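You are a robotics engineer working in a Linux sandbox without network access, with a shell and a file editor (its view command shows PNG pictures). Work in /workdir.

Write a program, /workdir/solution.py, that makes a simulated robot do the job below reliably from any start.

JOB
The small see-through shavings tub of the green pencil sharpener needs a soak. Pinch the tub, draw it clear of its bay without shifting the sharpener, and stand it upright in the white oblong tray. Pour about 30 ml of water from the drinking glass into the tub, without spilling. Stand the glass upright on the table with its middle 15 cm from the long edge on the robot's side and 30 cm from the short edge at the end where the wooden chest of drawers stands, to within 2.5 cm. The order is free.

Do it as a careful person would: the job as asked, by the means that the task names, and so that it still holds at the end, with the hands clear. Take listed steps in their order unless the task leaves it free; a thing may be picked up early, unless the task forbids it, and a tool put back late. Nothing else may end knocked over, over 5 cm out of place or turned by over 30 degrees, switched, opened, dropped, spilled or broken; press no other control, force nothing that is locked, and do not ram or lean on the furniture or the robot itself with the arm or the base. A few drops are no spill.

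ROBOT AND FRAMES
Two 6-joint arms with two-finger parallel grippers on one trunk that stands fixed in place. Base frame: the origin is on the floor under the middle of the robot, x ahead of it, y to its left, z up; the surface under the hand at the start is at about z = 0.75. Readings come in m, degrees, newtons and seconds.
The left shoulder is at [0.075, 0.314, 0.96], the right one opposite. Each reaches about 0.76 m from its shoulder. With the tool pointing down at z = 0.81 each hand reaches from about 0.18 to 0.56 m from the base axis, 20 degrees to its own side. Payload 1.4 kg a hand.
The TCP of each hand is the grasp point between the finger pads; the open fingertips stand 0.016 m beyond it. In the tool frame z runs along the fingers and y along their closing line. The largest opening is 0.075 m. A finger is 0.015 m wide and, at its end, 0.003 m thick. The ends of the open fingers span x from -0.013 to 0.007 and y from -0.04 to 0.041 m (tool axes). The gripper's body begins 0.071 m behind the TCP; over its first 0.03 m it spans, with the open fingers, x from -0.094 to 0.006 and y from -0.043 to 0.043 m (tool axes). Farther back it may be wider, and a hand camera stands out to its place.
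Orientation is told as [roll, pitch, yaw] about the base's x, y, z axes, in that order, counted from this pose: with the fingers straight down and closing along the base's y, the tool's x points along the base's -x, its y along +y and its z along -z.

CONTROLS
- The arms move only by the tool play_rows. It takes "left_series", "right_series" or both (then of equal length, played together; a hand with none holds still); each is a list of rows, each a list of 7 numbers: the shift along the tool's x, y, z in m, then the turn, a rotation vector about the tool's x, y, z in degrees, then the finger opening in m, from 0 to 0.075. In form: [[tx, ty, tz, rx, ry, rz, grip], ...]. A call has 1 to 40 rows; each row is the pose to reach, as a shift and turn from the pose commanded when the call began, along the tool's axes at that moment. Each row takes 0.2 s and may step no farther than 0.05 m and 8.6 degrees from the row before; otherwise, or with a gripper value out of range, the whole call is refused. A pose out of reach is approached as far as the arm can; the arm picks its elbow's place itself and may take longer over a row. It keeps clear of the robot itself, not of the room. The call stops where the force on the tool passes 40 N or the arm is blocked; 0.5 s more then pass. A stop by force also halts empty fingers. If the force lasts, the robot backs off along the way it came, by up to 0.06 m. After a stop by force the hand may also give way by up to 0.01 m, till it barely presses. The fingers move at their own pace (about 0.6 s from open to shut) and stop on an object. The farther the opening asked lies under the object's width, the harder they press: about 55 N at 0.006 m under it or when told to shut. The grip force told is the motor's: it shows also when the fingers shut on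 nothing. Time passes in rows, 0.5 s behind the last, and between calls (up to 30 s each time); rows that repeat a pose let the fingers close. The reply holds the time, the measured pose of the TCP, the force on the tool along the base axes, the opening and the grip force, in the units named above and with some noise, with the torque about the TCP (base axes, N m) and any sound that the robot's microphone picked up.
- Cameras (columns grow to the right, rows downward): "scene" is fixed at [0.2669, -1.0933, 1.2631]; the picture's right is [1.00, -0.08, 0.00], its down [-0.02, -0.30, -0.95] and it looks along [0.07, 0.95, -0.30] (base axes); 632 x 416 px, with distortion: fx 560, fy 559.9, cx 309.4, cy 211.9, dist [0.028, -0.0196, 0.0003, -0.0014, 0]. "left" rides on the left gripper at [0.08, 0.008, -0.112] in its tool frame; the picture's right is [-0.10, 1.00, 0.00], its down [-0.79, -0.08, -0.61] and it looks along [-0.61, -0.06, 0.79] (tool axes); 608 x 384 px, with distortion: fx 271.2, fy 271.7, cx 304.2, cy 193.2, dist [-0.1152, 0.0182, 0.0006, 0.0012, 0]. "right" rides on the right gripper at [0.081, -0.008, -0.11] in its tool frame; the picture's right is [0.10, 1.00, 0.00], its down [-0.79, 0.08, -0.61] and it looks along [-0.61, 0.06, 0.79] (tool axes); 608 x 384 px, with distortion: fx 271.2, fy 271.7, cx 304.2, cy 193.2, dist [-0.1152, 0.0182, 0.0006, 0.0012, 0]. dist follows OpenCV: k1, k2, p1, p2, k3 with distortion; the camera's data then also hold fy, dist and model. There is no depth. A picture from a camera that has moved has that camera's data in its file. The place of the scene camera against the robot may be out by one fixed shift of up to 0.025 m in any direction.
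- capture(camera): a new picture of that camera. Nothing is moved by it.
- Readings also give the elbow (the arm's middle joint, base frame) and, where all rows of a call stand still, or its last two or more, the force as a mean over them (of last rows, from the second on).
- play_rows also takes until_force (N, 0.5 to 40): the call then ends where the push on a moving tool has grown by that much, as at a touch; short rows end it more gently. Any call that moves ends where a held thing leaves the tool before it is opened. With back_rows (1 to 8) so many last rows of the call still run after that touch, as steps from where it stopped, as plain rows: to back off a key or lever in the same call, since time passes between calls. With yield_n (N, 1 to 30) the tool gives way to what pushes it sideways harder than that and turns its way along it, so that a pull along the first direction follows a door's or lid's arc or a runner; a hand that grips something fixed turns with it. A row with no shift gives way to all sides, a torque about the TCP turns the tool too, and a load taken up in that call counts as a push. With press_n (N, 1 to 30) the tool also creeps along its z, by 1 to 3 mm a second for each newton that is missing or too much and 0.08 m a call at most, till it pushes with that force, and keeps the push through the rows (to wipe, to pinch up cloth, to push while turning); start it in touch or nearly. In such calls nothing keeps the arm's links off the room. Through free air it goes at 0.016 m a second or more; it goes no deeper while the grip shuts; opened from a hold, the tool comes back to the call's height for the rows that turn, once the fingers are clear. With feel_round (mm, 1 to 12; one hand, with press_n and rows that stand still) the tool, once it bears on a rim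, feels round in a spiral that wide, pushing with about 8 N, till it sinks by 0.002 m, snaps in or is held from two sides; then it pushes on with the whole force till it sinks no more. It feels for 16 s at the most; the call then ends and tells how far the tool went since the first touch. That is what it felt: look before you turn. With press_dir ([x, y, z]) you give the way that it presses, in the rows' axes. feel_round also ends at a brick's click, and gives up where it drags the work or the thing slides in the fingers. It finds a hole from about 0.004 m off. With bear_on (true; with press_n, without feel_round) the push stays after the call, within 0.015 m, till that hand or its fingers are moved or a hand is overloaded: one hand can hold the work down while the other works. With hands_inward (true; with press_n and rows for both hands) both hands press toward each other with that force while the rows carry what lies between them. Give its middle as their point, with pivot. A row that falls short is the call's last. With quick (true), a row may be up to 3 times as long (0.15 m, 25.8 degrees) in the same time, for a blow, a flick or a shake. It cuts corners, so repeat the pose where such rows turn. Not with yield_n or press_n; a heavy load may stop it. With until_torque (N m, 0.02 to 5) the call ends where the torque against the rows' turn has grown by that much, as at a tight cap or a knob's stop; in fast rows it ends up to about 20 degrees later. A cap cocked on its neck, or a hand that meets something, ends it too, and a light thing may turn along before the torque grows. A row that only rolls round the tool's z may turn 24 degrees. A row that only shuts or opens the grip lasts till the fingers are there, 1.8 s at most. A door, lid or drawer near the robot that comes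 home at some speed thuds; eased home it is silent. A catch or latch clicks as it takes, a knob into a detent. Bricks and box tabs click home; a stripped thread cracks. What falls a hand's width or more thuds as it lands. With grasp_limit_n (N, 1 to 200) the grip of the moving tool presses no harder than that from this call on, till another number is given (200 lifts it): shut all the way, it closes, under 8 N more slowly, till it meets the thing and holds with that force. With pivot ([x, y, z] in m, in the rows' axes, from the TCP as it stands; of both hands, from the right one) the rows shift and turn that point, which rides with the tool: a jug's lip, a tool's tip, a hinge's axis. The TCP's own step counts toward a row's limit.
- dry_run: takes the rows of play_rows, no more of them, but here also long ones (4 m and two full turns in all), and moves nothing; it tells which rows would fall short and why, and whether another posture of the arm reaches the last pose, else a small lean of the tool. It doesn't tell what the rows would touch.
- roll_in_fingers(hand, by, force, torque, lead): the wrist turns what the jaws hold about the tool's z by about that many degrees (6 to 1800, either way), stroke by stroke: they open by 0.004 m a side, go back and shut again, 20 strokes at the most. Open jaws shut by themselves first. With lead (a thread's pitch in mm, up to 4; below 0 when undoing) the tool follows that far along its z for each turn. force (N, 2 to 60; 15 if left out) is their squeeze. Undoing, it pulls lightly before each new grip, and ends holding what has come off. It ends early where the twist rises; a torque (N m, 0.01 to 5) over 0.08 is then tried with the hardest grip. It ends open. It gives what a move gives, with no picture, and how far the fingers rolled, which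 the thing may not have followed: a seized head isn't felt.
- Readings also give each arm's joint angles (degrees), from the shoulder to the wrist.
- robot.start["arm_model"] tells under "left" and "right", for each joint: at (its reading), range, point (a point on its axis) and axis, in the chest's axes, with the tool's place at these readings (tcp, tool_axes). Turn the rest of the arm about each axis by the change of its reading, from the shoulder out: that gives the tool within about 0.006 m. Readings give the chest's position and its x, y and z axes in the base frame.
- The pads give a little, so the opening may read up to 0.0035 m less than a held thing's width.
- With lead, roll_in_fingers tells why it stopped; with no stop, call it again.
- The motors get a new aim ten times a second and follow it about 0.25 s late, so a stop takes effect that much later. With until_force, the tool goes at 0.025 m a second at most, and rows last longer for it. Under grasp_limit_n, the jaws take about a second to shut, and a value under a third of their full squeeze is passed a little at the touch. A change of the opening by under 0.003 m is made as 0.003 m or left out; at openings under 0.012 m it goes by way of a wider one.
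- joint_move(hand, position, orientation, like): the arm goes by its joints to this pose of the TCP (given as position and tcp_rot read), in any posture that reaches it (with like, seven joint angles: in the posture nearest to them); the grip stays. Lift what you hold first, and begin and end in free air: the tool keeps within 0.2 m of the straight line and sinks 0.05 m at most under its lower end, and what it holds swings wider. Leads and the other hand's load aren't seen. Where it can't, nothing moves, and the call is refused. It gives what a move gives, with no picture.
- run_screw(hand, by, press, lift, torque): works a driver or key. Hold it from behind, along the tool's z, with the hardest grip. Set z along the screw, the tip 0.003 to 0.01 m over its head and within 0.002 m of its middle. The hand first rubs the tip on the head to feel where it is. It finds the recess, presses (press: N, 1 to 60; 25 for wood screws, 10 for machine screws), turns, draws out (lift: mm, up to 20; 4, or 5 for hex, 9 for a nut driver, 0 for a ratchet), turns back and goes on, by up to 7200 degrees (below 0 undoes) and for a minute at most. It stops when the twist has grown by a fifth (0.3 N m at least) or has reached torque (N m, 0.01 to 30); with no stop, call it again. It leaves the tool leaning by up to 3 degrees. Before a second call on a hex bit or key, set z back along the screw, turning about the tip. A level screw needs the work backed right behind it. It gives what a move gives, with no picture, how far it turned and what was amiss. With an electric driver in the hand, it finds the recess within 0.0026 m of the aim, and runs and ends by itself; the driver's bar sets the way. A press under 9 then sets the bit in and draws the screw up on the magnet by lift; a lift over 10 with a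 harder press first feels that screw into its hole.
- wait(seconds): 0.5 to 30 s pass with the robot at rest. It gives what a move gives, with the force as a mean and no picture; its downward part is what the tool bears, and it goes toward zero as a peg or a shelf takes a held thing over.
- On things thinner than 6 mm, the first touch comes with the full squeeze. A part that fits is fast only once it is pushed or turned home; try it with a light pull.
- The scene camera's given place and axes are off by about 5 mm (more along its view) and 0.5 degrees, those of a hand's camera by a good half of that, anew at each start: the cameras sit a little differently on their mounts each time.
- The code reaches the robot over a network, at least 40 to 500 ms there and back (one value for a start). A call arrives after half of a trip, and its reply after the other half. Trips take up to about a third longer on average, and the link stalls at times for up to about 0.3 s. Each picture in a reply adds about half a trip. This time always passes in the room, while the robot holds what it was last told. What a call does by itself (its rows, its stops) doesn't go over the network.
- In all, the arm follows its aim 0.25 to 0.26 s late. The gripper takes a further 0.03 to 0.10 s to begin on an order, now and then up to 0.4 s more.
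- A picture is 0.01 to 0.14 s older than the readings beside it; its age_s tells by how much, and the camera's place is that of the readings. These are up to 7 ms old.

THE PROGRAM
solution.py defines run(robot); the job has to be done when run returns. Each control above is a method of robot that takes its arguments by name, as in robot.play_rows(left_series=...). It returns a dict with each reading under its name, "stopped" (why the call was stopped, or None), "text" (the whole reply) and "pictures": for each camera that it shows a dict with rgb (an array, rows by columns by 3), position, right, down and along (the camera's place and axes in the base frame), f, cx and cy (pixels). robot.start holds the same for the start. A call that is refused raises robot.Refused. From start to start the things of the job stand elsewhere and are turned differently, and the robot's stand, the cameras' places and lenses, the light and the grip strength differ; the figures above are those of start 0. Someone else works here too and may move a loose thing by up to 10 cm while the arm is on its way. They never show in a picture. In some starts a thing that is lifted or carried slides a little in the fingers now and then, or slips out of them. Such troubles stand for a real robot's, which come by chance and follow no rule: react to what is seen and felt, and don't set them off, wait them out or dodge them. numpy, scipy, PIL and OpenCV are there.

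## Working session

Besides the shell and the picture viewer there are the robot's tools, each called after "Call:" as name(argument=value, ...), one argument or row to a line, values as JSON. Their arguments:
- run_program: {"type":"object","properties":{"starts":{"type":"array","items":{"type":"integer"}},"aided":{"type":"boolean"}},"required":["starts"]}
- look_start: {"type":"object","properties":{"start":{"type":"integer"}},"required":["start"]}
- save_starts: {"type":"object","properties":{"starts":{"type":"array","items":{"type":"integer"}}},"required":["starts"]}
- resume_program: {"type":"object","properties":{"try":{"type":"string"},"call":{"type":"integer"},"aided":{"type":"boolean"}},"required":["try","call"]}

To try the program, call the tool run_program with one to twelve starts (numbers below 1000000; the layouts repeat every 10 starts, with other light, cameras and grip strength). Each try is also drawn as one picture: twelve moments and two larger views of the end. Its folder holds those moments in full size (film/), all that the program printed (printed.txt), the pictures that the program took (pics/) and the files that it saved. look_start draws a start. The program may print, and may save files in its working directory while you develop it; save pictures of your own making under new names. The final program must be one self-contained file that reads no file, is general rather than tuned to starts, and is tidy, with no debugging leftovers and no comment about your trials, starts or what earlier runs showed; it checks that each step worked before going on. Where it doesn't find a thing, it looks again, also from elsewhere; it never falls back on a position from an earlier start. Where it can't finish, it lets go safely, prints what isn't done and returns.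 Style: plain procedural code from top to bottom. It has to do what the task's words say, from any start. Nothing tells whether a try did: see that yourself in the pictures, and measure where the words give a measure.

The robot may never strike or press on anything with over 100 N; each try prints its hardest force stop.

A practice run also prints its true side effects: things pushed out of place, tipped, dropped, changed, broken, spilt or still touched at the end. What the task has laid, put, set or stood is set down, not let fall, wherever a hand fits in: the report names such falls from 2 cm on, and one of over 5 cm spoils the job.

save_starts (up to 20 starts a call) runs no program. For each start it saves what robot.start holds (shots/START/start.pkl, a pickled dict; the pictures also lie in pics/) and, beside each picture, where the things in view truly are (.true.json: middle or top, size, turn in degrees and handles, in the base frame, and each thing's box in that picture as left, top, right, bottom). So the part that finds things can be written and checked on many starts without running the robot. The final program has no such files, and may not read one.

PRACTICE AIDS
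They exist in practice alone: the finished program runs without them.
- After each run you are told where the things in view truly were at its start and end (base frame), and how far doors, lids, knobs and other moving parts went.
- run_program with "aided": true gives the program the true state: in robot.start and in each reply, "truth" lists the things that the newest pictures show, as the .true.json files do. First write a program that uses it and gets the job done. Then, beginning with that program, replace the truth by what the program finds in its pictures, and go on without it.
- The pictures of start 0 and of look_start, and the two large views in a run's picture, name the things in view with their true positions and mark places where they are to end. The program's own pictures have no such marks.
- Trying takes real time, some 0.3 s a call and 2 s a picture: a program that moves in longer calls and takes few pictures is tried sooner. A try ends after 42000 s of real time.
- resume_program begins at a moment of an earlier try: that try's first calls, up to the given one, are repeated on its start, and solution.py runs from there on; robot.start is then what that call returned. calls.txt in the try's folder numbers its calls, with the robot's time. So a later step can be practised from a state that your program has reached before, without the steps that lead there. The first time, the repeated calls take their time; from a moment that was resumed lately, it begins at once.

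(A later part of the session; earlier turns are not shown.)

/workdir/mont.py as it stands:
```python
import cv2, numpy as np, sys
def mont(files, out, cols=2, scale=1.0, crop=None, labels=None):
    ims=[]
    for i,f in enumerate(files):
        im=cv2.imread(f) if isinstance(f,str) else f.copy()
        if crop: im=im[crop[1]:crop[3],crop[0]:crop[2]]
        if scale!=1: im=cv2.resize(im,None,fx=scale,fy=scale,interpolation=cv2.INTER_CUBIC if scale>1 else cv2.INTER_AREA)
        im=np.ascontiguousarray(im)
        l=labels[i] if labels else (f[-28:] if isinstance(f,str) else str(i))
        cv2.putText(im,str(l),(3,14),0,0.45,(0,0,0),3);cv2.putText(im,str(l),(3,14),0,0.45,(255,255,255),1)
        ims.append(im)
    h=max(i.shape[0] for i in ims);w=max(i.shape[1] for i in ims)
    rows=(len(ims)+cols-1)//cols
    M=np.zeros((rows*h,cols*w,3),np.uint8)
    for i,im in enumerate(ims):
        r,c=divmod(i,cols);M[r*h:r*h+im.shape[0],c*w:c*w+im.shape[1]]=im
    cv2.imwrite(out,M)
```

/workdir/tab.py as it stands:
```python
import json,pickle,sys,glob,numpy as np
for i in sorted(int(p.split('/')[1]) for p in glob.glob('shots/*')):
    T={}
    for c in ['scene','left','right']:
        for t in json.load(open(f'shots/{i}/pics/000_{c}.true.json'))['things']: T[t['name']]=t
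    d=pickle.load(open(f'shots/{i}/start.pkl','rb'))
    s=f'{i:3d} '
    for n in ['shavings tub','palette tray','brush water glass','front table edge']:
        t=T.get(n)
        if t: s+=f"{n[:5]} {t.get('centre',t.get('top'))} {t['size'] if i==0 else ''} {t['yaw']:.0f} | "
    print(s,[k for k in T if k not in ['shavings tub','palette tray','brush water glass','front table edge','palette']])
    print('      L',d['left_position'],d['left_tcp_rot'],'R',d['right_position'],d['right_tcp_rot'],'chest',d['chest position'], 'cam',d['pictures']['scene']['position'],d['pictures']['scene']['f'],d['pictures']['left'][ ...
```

View /workdir/v/a.png

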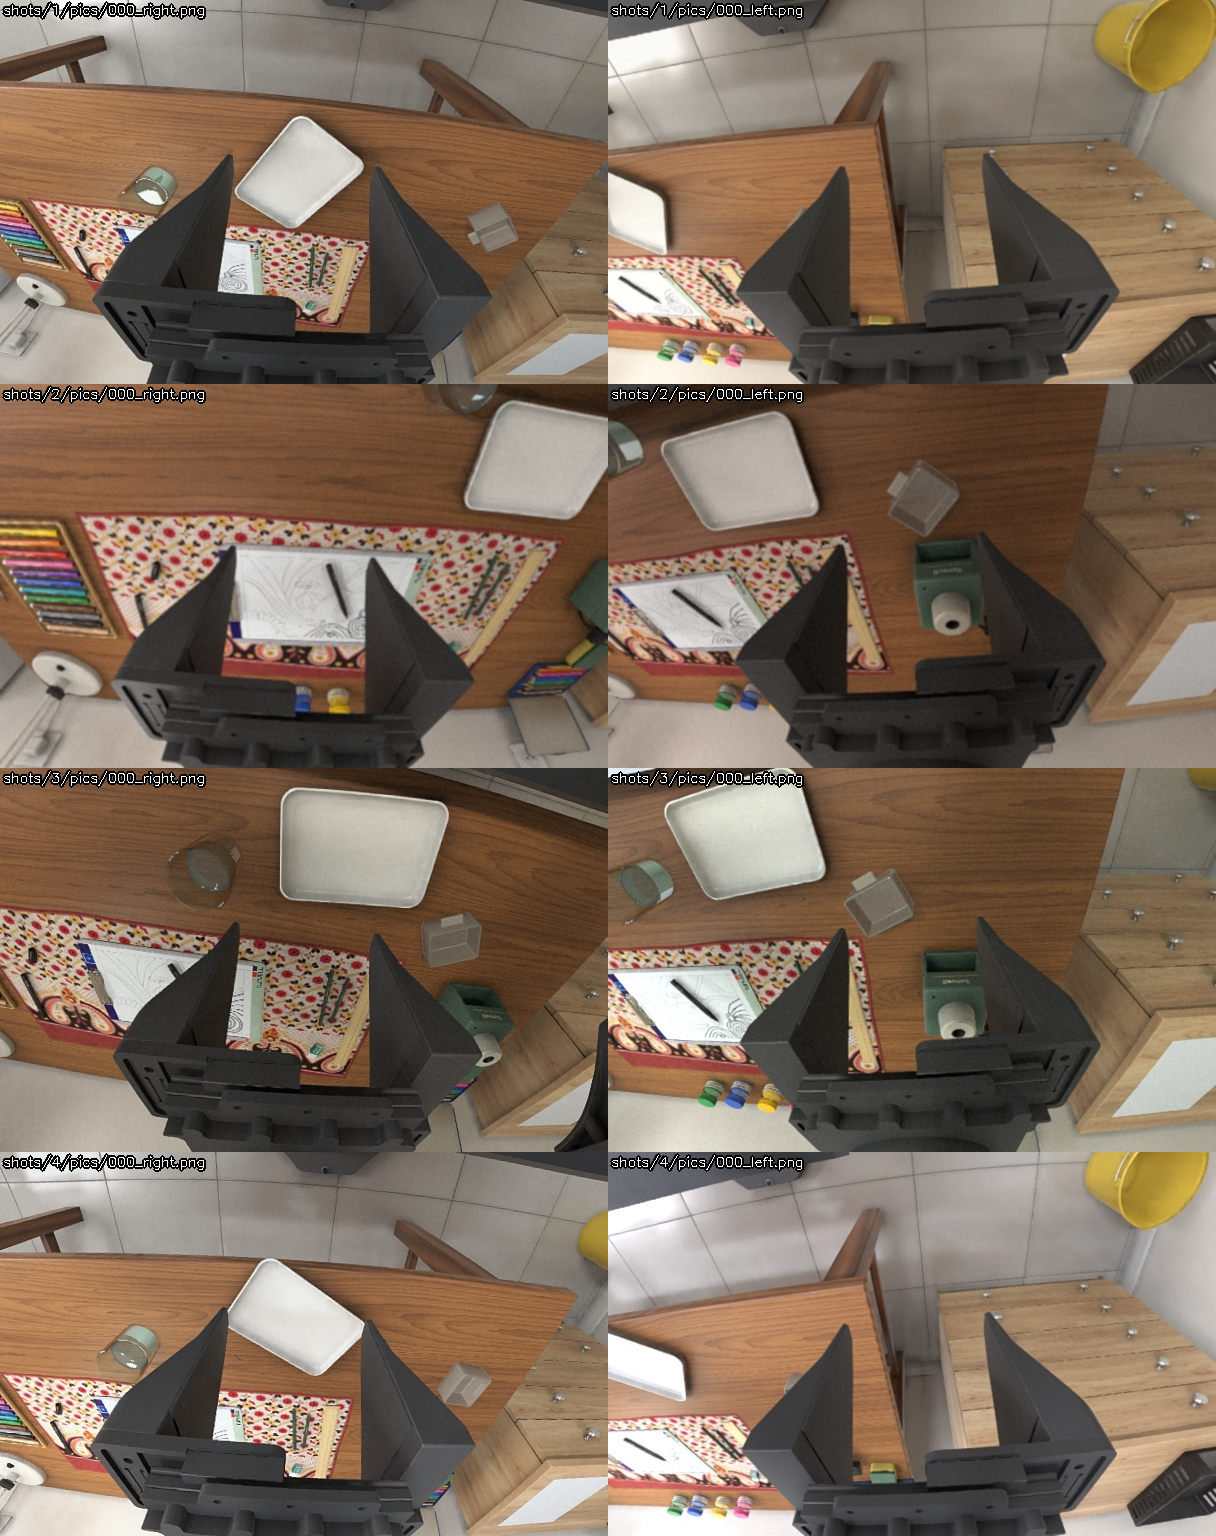

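```bash
cd /workdir; python3 -c "
import json
for i in [2,3,9]:
    T={}
    for c in ['scene','left','right']:
        for t in json.load(open(f'shots/{i}/pics/000_{c}.true.json'))['things']: T[t['name']]=t
    for k,t in T.items():
        if i==2 or 'sharpener'==k[-9:] or 'cloth' in k: t.pop('box',0); print(i,t)
"
cat > base.py <<'E'
import pickle
import numpy as np
import cv2
from scipy.spatial.transform import Rotation as Rot
from scipy.optimize import least_squares

DOWN = np.diag([-1.0, 1.0, -1.0])
LOG = []
S = {}

def rpy(r, p, y):
    return Rot.from_euler('xyz', [r, p, y], degrees=True).as_matrix() @ DOWN

def to_rpy(R):
    return Rot.from_matrix(R @ DOWN).as_euler('xyz', degrees=True)

def rv(v):
    return Rot.from_rotvec(np.asarray(v, float), degrees=True).as_matrix()

def pose(r, h):
    return np.array(r[h + '_position']), rpy(*r[h + '_tcp_rot'])

def fk(model, q, chest=(0, 0, 0.96)):
    p = np.array(model['tcp']); R = np.array(model['tool_axes']).T
    for j in (6, 5, 4, 3, 1, 0):
        a = np.array(model['axis'][j]); c = np.array(model['point'][j])
        T = rv(a / np.linalg.norm(a) * (q[j] - model['at'][j]))
        p = c + T @ (p - c); R = T @ R
    return p + chest, R

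def init(robot):
    S['robot'] = robot; S['last'] = robot.start
    for h in ('left', 'right'):
        S[h] = pose(robot.start, h); S[h + 'g'] = 0.075
    LOG.append(('start', robot.start, dict(left=S['left'], right=S['right'])))

def rows_to(h, p, R, g, v=0.04, w=8.0, hold=1):
    p0, R0 = S[h]
    d = R0.T @ (np.asarray(p) - p0); r = Rot.from_matrix(R0.T @ R).as_rotvec(degrees=True)
    n = int(max(1, np.ceil(np.linalg.norm(d) / v), np.ceil(np.linalg.norm(r) / w)))
    n = min(n, 40 - hold)
    return [[*(d * min(k, n) / n), *(r * min(k, n) / n), g] for k in range(1, n + 1 + hold)]

def move(h, p=None, R=None, g=None, v=0.04, w=8.0, hold=1, tag='move', **kw):
    p = S[h][0] if p is None else np.asarray(p, float); R = S[h][1] if R is None else R
    g = S[h + 'g'] if g is None else g
    rows = [[float(x) for x in r] for r in rows_to(h, p, R, g, v, w, hold)]
    r = S['robot'].play_rows(**{h + '_series': rows}, **kw)
    S[h] = (p, R); S[h + 'g'] = g; S['last'] = r
    pp, RR = pose(r, h)
    print(tag, h, 't', r['t'], 'cmd', p.round(4), 'err mm', ((pp - p) * 1000).round(1), 'deg', Rot.from_matrix(RR @ R.T).as_rotvec(degrees=True).round(1),
          'F', r[h + '_contact_force'], 'g', r[h + '_grip_width'], r[h + '_finger_force'], 'q', r[h + '_joint angles'], r['stopped'], list(r.get('pictures', {})))
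    LOG.append((tag, r, dict(left=S['left'], right=S['right'])))
    return r

def cap(c, tag='cap'):
    r = S['robot'].capture(camera=c)
    LOG.append((tag, r, dict(left=S['left'], right=S['right'])))
    return r

def save():
    pickle.dump(LOG, open('log.pkl', 'wb'))

def truth(name):
    for _, r, _ in LOG[::-1]:
        t = r.get('truth') or []
        t = t['things'] if isinstance(t, dict) else t
        for x in t:
            if x['name'] == name:
                return x
E
cat > p1.py <<'E'

def run(robot):
    init(robot)
    try:
        print(robot.start.get('truth'))
        tub = np.array(truth('shavings tub')['centre']); gl = np.array(truth('brush water glass')['centre'])
        r = move('left', tub + [-0.08, 0, 0.16], rpy(0, 0, 0)); print(r['text']); print(r.keys())
        r = cap('left'); print(r['text']); print(r.keys())
        move('left', tub + [-0.03, 0, 0.07], rpy(0, 0, 0)); cap('left')
        move('left', tub + [-0.0, 0, 0.06], rpy(0, 20, 0)); cap('left')
        move('left', tub + [-0.05, 0, 0.06], rpy(0, -20, 0)); cap('left')
        move('right', gl + [-0.12, 0, 0.16], rpy(0, 0, 0)); cap('right')
        move('right', gl + [-0.06, 0, 0.09], rpy(0, 0, 0)); cap('right')
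        move('right', gl + [-0.09, 0, 0.02], rpy(0, 0, 0)); cap('right')
        move('right', gl + [-0.09, 0, 0.02], rpy(0, -25, 0)); cap('right')
        cap('scene')
        r = robot.dry_run(right_series=[[0, 0, -0.1, 0, 0, 0, 0.075], [0, 0.7, -0.1, 0, 0, 0, 0.075]]); print(r)
    finally:
        save()
E
cat base.py p1.py > solution.py
```

```text
2 {'name': 'shavings tub', 'centre': [0.339, 0.271, 0.77], 'size': [0.076, 0.078, 0.04], 'yaw': -41.0, 'tilt': 0, 'foot_top_z': [0.75, 0.79]}
2 {'name': 'palette', 'top': [0.28, 0.03, 0.754], 'size': [0.186, 0.126], 'yaw': -90.0}
2 {'name': 'brush water glass', 'centre': [0.199, -0.134, 0.793], 'size': [0.074, 0.072, 0.085], 'yaw': 42.0, 'tilt': 0, 'foot_top_z': [0.75, 0.835]}
2 {'name': 'front table edge', 'top': [0.25, -0.25, 0.75], 'size': [1.48, 0.24], 'yaw': -90.0}
2 {'name': 'electric pencil sharpener', 'centre': [0.47, 0.3, 0.816], 'size': [0.092, 0.1, 0.132], 'yaw': -90.0, 'tilt': 0, 'foot_top_z': [0.75, 0.882]}
2 {'name': 'marker', 'centre': [0.523, -0.221, 0.759], 'size': [0.011, 0.011, 0.131], 'yaw': -82.0, 'tilt': 90, 'foot_top_z': [0.754, 0.765]}
2 {'name': 'palette tray', 'centre': [0.28, 0.03, 0.758], 'size': [0.2, 0.14, 0.016], 'yaw': -90.0, 'tilt': 0, 'foot_top_z': [0.75, 0.766]}
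2 {'name': 'drawing', 'centre': [0.55, -0.25, 0.754], 'corners': [[0.655, -0.399, 0.754], [0.655, -0.102, 0.754], [0.445, -0.101, 0.754], [0.445, -0.398, 0.754]], 'top_z': 0.754, 'own_corners': [[0.445, -0.101, 0.754], [0.445, -0.398, 0.754], [0.655, -0.399, 0.754], [0.655, -0.102, 0.754]], 'lies_open': 1.0}
2 {'name': 'electric pencil sharpener cord', 'centre': [0.551, 0.355, 0.791], 'corners': [[0.568, 0.325, 0.761], [0.568, 0.38, 0.781], [0.519, 0.384, 0.809], [0.522, 0.3, 0.764]], 'top_z': 0.831}
2 {'name': 'clipboard', 'centre': [0.553, -0.249, 0.756], 'size': [0.344, 0.236, 0.012], 'yaw': -90.0, 'tilt': 0, 'foot_top_z': [0.751, 0.762]}
2 {'name': 'wire clip', 'centre': [0.554, -0.398, 0.757], 'handles': [[0.554, -0.394, 0.761]], 'moves': 'turns', 'axis': [1.0, 0.0, 0.0], 'pivot': [0.554, -0.416, 0.758], 'now': 0.3, 'shut_open': [0.0, 48.0]}
2 {'name': 'flowered tablecloth', 'centre': [0.591, -0.245, 0.75], 'corners': [[0.798, -0.644, 0.751], [0.798, 0.155, 0.751], [0.388, 0.157, 0.751], [0.388, -0.642, 0.751]], 'top_z': 0.751, 'own_corners': [[0.388, 0.157, 0.751], [0.388, -0.642, 0.751], [0.798, -0.644, 0.751], [0.798, 0.155, 0.751]], 'lies_open': 1.0}
2 {'name': 'marker cap', 'centre': [0.492, -0.532, 0.757], 'size': [0.012, 0.014, 0.037], 'yaw': -141.0, 'tilt': 90, 'foot_top_z': [0.751, 0.762]}
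2 {'name': '2B drawing pencil', 'centre': [0.516, 0.066, 0.754], 'size': [0.007, 0.008, 0.142], 'yaw': -105.0, 'tilt': 90, 'foot_top_z': [0.751, 0.758]}
2 {'name': 'electric pencil sharpener plug', 'centre': [0.599, 0.38, 0.771], 'size': [0.036, 0.04, 0.043], 'yaw': -90.0, 'tilt': 3, 'foot_top_z': [0.749, 0.794]}
2 {'name': 'HB drawing pencil', 'centre': [0.514, 0.039, 0.754], 'size': [0.007, 0.008, 0.168], 'yaw': -103.0, 'tilt': 90, 'foot_top_z': [0.751, 0.758]}
3 {'name': 'electric pencil sharpener', 'centre': [0.52, 0.3, 0.816], 'size': [0.092, 0.1, 0.132], 'yaw': -90.0, 'tilt': 0, 'foot_top_z': [0.75, 0.882]}
9 {'name': 'electric pencil sharpener', 'centre': [0.47, 0.2, 0.816], 'size': [0.092, 0.1, 0.132], 'yaw': -90.0, 'tilt': 0, 'foot_top_z': [0.75, 0.882]}
9 {'name': 'flowered tablecloth', 'centre': [0.591, -0.345, 0.75], 'corners': [[0.798, -0.745, 0.751], [0.798, 0.055, 0.751], [0.388, 0.057, 0.751], [0.388, -0.742, 0.751]], 'top_z': 0.751, 'own_corners': [[0.388, 0.057, 0.751], [0.388, -0.742, 0.751], [0.798, -0.745, 0.751], [0.798, 0.055, 0.751]], 'lies_open': 1.0}
```

Call:
run_program(
  starts=[0],
  aided=true,
)

```text
start 0: the program ran to its end; ended at 22 s after 18 calls; force stops 0; side effects: none; picture: runs/002_start0/film.png
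truly, at the start (base frame, m): shavings tub middle [0.46, 0.256, 0.77], turned -5.0 degrees; palette top [0.366, 0.006, 0.754], turned 1.0 degrees; brush water glass middle [0.456, -0.266, 0.793], turned -18.0 degrees; front table edge top [0.4, -0.3, 0.75], turned -90.0 degrees; palette tray middle [0.366, 0.006, 0.758], turned 1.0 degrees
truly, at the end (base frame, m): shavings tub middle [0.46, 0.256, 0.77], turned -5.0 degrees; brush water glass middle [0.456, -0.266, 0.793], turned -18.0 degrees; front table edge top [0.4, -0.3, 0.75], turned -90.0 degrees; electric pencil sharpener middle [0.62, 0.25, 0.816], turned -90.0 degrees; palette tray middle [0.366, 0.006, 0.758], turned 1.0 degrees; electric pencil sharpener cord middle [0.701, 0.305, 0.791]; marker middle [0.673, -0.271, 0.759], turned -82.0 degrees; drawing middle [0.7, -0.3, 0.754], its own corners [[0.595, -0.152, 0.754], [0.595, -0.449, 0.754], [0.805, -0.449, 0.754], [0.805, -0.152, 0.754]], 100% lying open; clipboard middle [0.703, -0.3, 0.756], turned -90.0 degrees; electric pencil sharpener plug middle [0.749, 0.33, 0.771], turned -90.0 degrees; 2B drawing pencil middle [0.666, 0.015, 0.754], turned -105.0 degrees; HB drawing pencil middle [0.664, -0.011, 0.754], turned -103.0 degrees; ruler middle [0.72, 0.068, 0.753], turned 1.0 degrees; flowered tablecloth middle [0.741, -0.295, 0.75], its own corners [[0.538, 0.107, 0.751], [0.538, -0.692, 0.751], [0.948, -0.695, 0.751], [0.948, 0.105, 0.751]], 100% lying open; wire clip middle [0.704, -0.448, 0.757], turned to 0.3 degrees (shut 0.0, open 48.0); marker cap middle [0.642, -0.582, 0.757], turned -141.0 degrees
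truly, parts that move: wire clip turns from 0 (shut) to 48 (open) degrees: 0.3 at the start, 0.3 to 0.3 on the way, 0.3 at the end
 'tilt': 0, 'foot_top_z': [0.75, 0.835]}, {'name': 'front table edge', 'top': [0.4, -0.3, 0.75], 'size': [1.48, 0.24], 'yaw': -90.0}, {'name': 'electric pencil sharpener', 'centre': [0.62, 0.25, 0.816], 'size': [0.092, 0.1, 0.132], 'yaw': -90.0, 'tilt': 0, 'foot_top_z': [0.75, 0.882]}, {'name': 'palette tray', 'centre': [0.366, 0.006, 0.758], 'size': [0.2, 0.14, 0.016], 'yaw': 1.0, 'tilt': 0, 'foot_top_z': [0.75, 0.766]}, {'name': 'electric pencil sharpener cord', 'centre': [0.701, 0.305, 0.791], 'corners': [[0.718, 0.274, 0.761], [0.718, 0.33, 0.781], [0.669, 0.334, 0.809], [0.672, 0.25, 0.764]], 'top_z': 0.831}, {'name': 'marker', 'centre': [0.673, -0.271, 0.759], 'size': [0.011, 0.011, 0.131], 'yaw': -82.0, 'tilt': 90, 'foot_top_z': [0.754, 0.765]}, {'name': 'drawing', 'centre': [0.7, -0.3, 0.754], 'corners': [[0.805, -0.449, 0.754], [0.805, -0.152, 0.754], [0.595, -0.152, 0.754], [0.595, -0.449, 0.754]], 'top_z': 0.754, 'own_corners': [[0.595, -0.152, 0.754], [0.595, -0.449, 0.754], [0.805, -0.449, 0.754], [0.805, -0.152, 0.754]], 'lies_open': 1.0}, {'name': 'clipboard', 'centre': [0.703, -0.3, 0.756], 'size': [0.344, 0.236, 0.012], 'yaw': -90.0, 'tilt': 0, 'foot_top_z': [0.751, 0.762]}, {'name': 'electric pencil sharpener plug', 'centre': [0.749, 0.33, 0.771], 'size': [0.036, 0.04, 0.043], 'yaw': -90.0, 'tilt': 3, 'foot_top_z': [0.749, 0.794]}, {'name': '2B drawing pencil', 'centre': [0.666, 0.015, 0.754], 'size': [0.007, 0.008, 0.142], 'yaw': -105.0, 'tilt': 90, 'foot_top_z': [0.751, 0.758]}, {'name': 'HB drawing pencil', 'centre': [0.664, -0.011, 0.754], 'size': [0.007, 0.008, 0.168], 'yaw': -103.0, 'tilt': 90, 'foot_top_z': [0.751, 0.758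]}, {'name': 'ruler', 'centre': [0.72, 0.068, 0.753], 'size': [0.31, 0.032, 0.004], 'yaw': 1.0, 'tilt': 1, 'foot_top_z': [0.751, 0.755]}, {'name': 'flowered tablecloth', 'centre': [0.741, -0.295, 0.75], 'corners': [[0.948, -0.695, 0.751], [0.948, 0.105, 0.751], [0.538, 0.107, 0.751], [0.538, -0.692, 0.751]], 'top_z': 0.751, 'own_corners': [[0.538, 0.107, 0.751], [0.538, -0.692, 0.751], [0.948, -0.695, 0.751], [0.948, 0.105, 0.751]], 'lies_open': 1.0}, {'name': 'wire clip', 'centre': [0.704, -0.448, 0.757], 'handles': [[0.704, -0.444, 0.761]], 'moves': 'turns', 'axis': [1.0, 0.0, 0.0], 'pivot': [0.704, -0.466, 0.758], 'now': 0.3, 'shut_open': [0.0, 48.0]}, {'name': 'marker cap', 'centre': [0.642, -0.582, 0.757], 'size': [0.012, 0.014, 0.037], 'yaw': -141.0, 'tilt': 90, 'foot_top_z': [0.751, 0.762]}], 'pictures': {}}
```

```bash
cd /workdir; ls runs runs/002_start0 runs/002_start0/*/; cut -c1-330 runs/002_start0/printed.txt; cat runs/002_start0/calls.txt | cut -c1-200
```

```text
runs:
002_start0

runs/002_start0:
calls.txt
film
film.png
log.pkl
pics
printed.txt
solution.py

runs/002_start0/film/:
00_0s.png
01_5s.png
02_5s.png
03_10s.png
04_10s.png
05_16s.png
06_16s.png
07_21s.png
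08_21s.png
09_21s.png
10_21s.png
11_22s.png

runs/002_start0/pics/:
000_left.json
000_left.png
000_right.json
000_right.png
000_scene.json
000_scene.png
002_left.json
002_left.png
005_left.json
005_left.png
007_left.json
007_left.png
009_left.json
009_left.png
012_right.json
012_right.png
015_right.json
015_right.png
017_right.json
017_right.png
019_right.json
019_right.png
021_scene.json
021_scene.png
[{'name': 'shavings tub', 'centre': [0.46, 0.256, 0.77], 'size': [0.076, 0.078, 0.04], 'yaw': -5.0, 'tilt': 0, 'foot_top_z': [0.75, 0.79]}, {'name': 'palette', 'top': [0.366, 0.006, 0.754], 'size': [0.186, 0.126], 'yaw': 1.0}, {'name': 'brush water glass', 'centre': [0.456, -0.266, 0.793], 'size': [0.074, 0.072, 0.085], 'yaw': -
move left t 2.6 cmd [0.38  0.256 0.93 ] err mm [-3.8  0.3  2.1] deg [-0.2  0.1 -0.6] F [-3.6, 0.6, -1.6] g 0.0751 0.2 q [6.9, 20.6, 0.0, 91.0, 68.4, 89.8, 6.3] None []
t: 2.6
left_position: [0.3762, 0.2563, 0.9321]
left_tcp_rot: [-0.2, 0.1, -0.6]
left_contact_force: [-3.6, 0.6, -1.6]
left_moment: [-0.04, 0.05, -0.06]
left_grip_width: 0.0751
left_finger_force: 0.2
left_joint angles: [6.9, 20.6, 0.0, 91.0, 68.4, 89.8, 6.3]
left_elbow: [0.172, 0.286, 1.207]
right_position: [0.2695, -0.0384, 1.0017]
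right_tcp_rot: [0.3, 0.1, 0.2]
right_contact_force: [-1.1, -0.7, -0.4]
right_moment: [0.01, 0.03, 0.03]
right_grip_width: 0.0751
right_finger_force: 0.1
right_joint angles: [45.8, 20.8, 0.0, 75.0, 84.0, 89.7, 45.6]
right_elbow: [0.1391, -0.219, 1.2071]
left joints allow a turn about the tool's z of: [130.0, -110.0]
chest position: [-0.0001, -0.0002, 0.9599]
chest axes: [[1.0, 0.0, 0.0], [0.0, 1.0, 0.0], [0.0, 0.0, 1.0]]
dict_keys(['stopped', 'text', 't', 'left_position', 'left_tcp_rot', 'left_contact_force', 'left_moment', 'left_grip_width', 'left_finger_force', 'left_joint angles', 'left_elbow', 'right_position', 'right_tcp_rot', 'right_contact_force', 'right_moment', 'right_grip_width', 'right_finger_force', 'right_joint angles', 'right_elbow
taken
dict_keys(['stopped', 'text', 'taken', 'truth', 'pictures'])
move left t 5.0 cmd [0.43  0.256 0.84 ] err mm [-3.4 -1.2  3.7] deg [-0.2  0.  -0.1] F [-4.9, -0.2, 0.4] g 0.0751 0.1 q [6.2, 36.4, 0.0, 87.8, 55.7, 89.8, 6.2] None []
move left t 7.2 cmd [0.46  0.256 0.83 ] err mm [-2.2 -0.9  7.7] deg [ 0.2 -4.   0.2] F [1.1, -0.5, 1.0] g 0.0751 0.1 q [5.3, 63.8, 0.0, 44.5, 87.6, 88.6, 5.3] None []
move left t 10.0 cmd [0.41  0.256 0.83 ] err mm [-3.  -0.1 -1.9] deg [-0.4 -2.6 -0.2] F [3.7, -1.4, -0.2] g 0.0751 0.0 q [7.6, 16.1, 0.0, 123.2, 18.2, 92.5, 7.0] None []
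move right t 13.2 cmd [ 0.336 -0.266  0.953] err mm [ 0.5 -0.3  3. ] deg [-0.3 -0.5 -0.3] F [1.2, 0.5, 0.6] g 0.0751 0.2 q [6.1, 10.7, 0.0, 98.2, 70.6, 90.3, 6.5] None []
move right t 15.7 cmd [ 0.396 -0.266  0.883] err mm [-3.9  0.3  2.3] deg [-0.3 -0.1 -0.1] F [-5.2, -0.3, 0.4] g 0.0751 0.1 q [5.3, 26.0, 0.0, 94.3, 59.7, 90.3, 5.4] None []
move right t 17.8 cmd [ 0.366 -0.266  0.813] err mm [ 3.8 -0.7  3.4] deg [-0.2 -0.9  0.1] F [1.0, 0.3, 2.5] g 0.0751 0.1 q [5.5, 27.1, 0.0, 109.8, 42.3, 90.3, 5.5] None []
move right t 20.4 cmd [ 0.366 -0.266  0.813] err mm [ 0.8  0.3 -1.5] deg [0.2 0.3 0.2] F [4.8, 0.3, -1.4] g 0.0751 0.1 q [6.9, 9.6, 0.0, 137.1, 8.7, 92.6, 6.2] None []
{'stopped': None, 'text': 'right hand would fall short: row 2 (row 2: the arm would meet the other arm; short by 0.309 m and 0.0 degrees; no clear posture reaches the last pose from here)', 'right hand would fall short': 'row 2 (row 2: the arm would meet the other arm; short by 0.309 m and 0.0 degrees; no clear posture reaches t
1 2.6 s play_rows
2 3.0 s capture
3 5.0 s play_rows
4 5.5 s capture
5 7.2 s play_rows
6 7.6 s capture
7 10.0 s play_rows
8 10.4 s capture
9 13.2 s play_rows
10 13.8 s capture
11 15.7 s play_rows
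12 16.1 s capture
13 17.8 s play_rows
14 18.2 s capture
15 20.4 s play_rows
16 20.8 s capture
17 21.4 s capture
18 22.1 s dry_run
```

```bash
cd /workdir; python3 -c "
from mont import *
import glob
mont(sorted(glob.glob('runs/002_start0/pics/*.png'))[3:11],'v/a.png',2)
"
```

```text
(no output)
```

View /workdir/v/a.png

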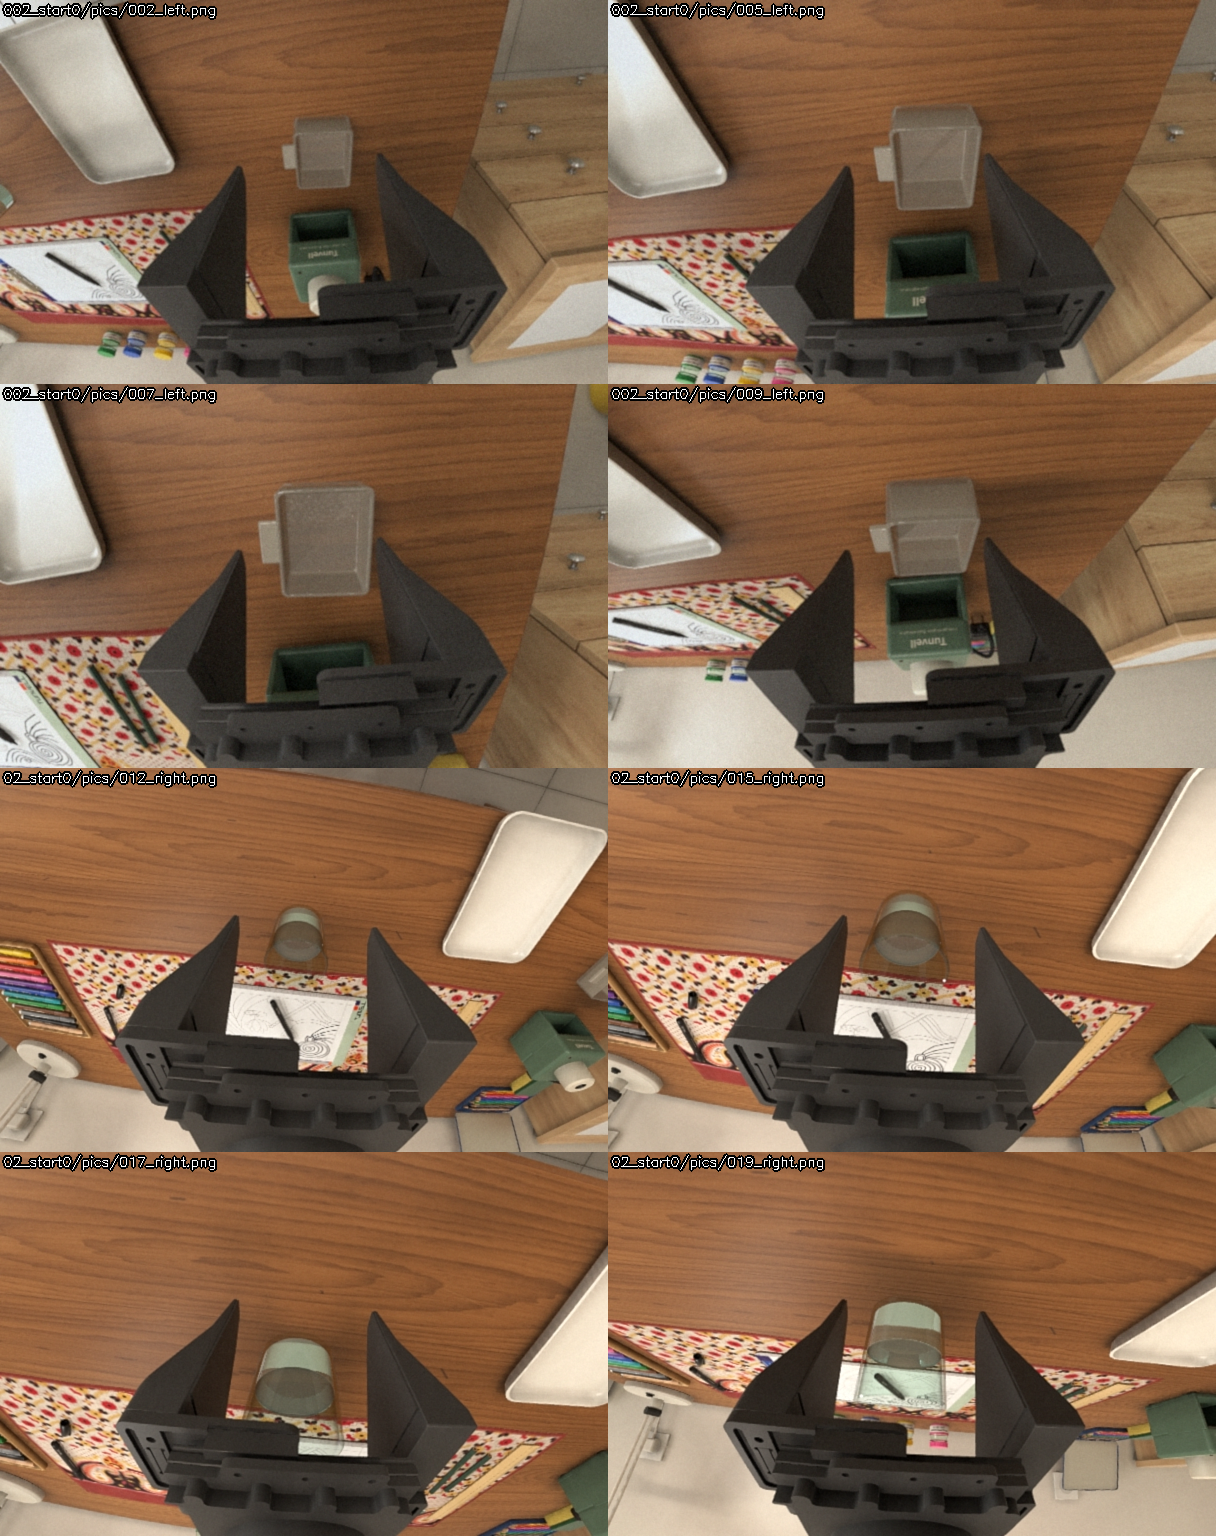

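```bash
cd /workdir
python3 -c "
from mont import *
import cv2
d='runs/002_start0/pics/'
def c(f,x,y,s=70,rot=True):
    im=cv2.imread(d+f)[y-s:y+s,x-s:x+s]
    return im[::-1,::-1] if rot else im
mont([c('015_right.png',298,180),c('017_right.png',295,245),c('019_right.png',298,205),c('021_scene.png',395,335,rot=False),c('007_left.png',320,158),c('009_left.png',320,145)],'v/a.png',3,3.2)
"
```

```text
(no output)
```

View /workdir/v/a.png

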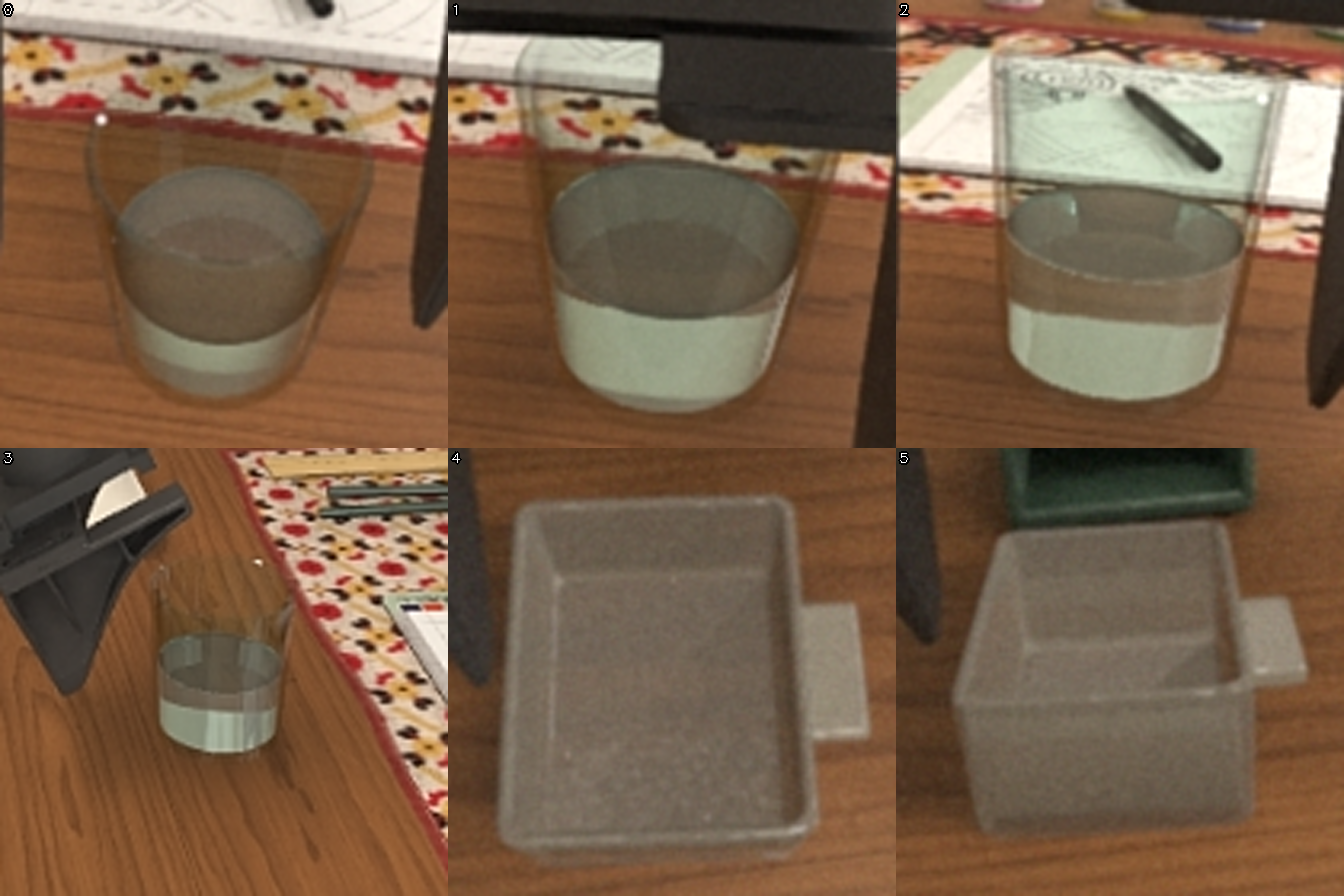

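```bash
cd /workdir; cat > vis.py <<'E'
import pickle, json, numpy as np, cv2
from scipy.spatial.transform import Rotation as Rot
from scipy.optimize import least_squares
from mont import mont
np.set_printoptions(suppress=True, precision=4, linewidth=170)
def mk(pic):
    R=np.array([pic['right'],pic['down'],pic['along']],float).T
    R=Rot.from_matrix(R).as_matrix()
    K=np.array([[pic['f'],0,pic['cx']],[0,pic['fy'],pic['cy']],[0,0,1]])
    return dict(rgb=np.asarray(pic['rgb']),K=K,dist=np.array(pic['dist'],float),R=R,p=np.array(pic['position'],float),R0=R.copy(),p0=np.array(pic['position'],float))
def project(v,P):
    c=(np.asarray(P)-v['p'])@v['R']; z=np.maximum(c[...,2],1e-3)
    x,y=c[...,0]/z,c[...,1]/z; r2=np.minimum(x*x+y*y,4.0); k1,k2,p1,p2,k3=v['dist']
    s=1+r2*(k1+r2*(k2+r2*k3))
    return np.stack([v['K'][0,0]*(x*s+2*p1*x*y+p2*(r2+2*x*x))+v['K'][0,2],v['K'][1,1]*(y*s+p1*(r2+2*y*y)+2*p2*x*y)+v['K'][1,2]],-1)
def rays(v,px):
    n=cv2.undistortPointsIter(np.asarray(px,float).reshape(-1,1,2),v['K'],v['dist'],None,None,(3,30,1e-6)).reshape(-1,2)
    return np.c_[n,np.ones(len(n))]
def onplane(v,px,z=0.75):
    d=rays(v,px)@v['R'].T
    return v['p']+d*((z-v['p'][2])/d[:,2:3])
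def ortho(v,img,x0,x1,y0,y1,res=0.001,z=0.75):
    X,Y=np.meshgrid(np.arange(x0,x1-1e-9,res),np.arange(y0,y1-1e-9,res),indexing='ij')
    uv=project(v,np.stack([X,Y,np.full_like(X,z)],-1)).astype(np.float32)
    return cv2.remap(img,uv[...,0],uv[...,1],cv2.INTER_LINEAR)
def load(run):
    return pickle.load(open(run+'/log.pkl','rb'))
def shot_truth(i):
    T={}
    for c in ['scene','left','right']:
        for t in json.load(open(f'shots/{i}/pics/000_{c}.true.json'))['things']: T[t['name']]=t
    return T
E
python3 -c "
from vis import *
ims=[]
for i,c in [(3,'right'),(5,'right'),(2,'right'),(9,'right'),(3,'left'),(0,'scene')]:
    d=pickle.load(open(f'shots/{i}/start.pkl','rb')); t=shot_truth(i)['front table edge']['top']
    v=mk(d['pictures'][c]); x0=t[0]-0.12;y1=t[1]+0.76
    o=ortho(v,v['rgb'],x0-0.05,x0+0.4,y1-0.95,y1+0.05)[...,::-1].copy()
    cv2.line(o,(0,50),(950,50),(0,255,0));cv2.line(o,(950,500),(950,50),(0,255,0))
    ims.append(o)
mont(ims,'v/a.png',2,0.7)
"
cat > p2.py <<'E'

def run(robot):
    init(robot)
    try:
        t = truth('front table edge')['top']
        rng = np.random.default_rng(1)
        for h, s in (('left', 1), ('right', -1)):
            o = 'right' if h == 'left' else 'left'
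            move(o, [0.28, -s * 0.45, 1.02], rpy(0, 0, -s * 30))
            for k in range(14):
                az = rng.uniform(-55, 10) * s; r = rng.uniform(0.25, 0.45); z = rng.uniform(0.93, 0.99)
                p = [0.06 + r * np.cos(np.radians(az)), s * 0.3 + r * np.sin(np.radians(az)), z]
                R = rv([0, 0, az]) @ rv([0, rng.uniform(-15, 5), 0]) @ rv([rng.uniform(-40, 40), 0, 0]) @ rv([0, 0, rng.uniform(-80, 80)]) @ DOWN
                if k < 4:
                    R = rv([0, 0, az]) @ DOWN
                move(h, p, R, hold=2); cap(h)
        cap('scene')
    finally:
        save()
E
cat base.py p2.py > solution.py
```

```text
(no output)
```

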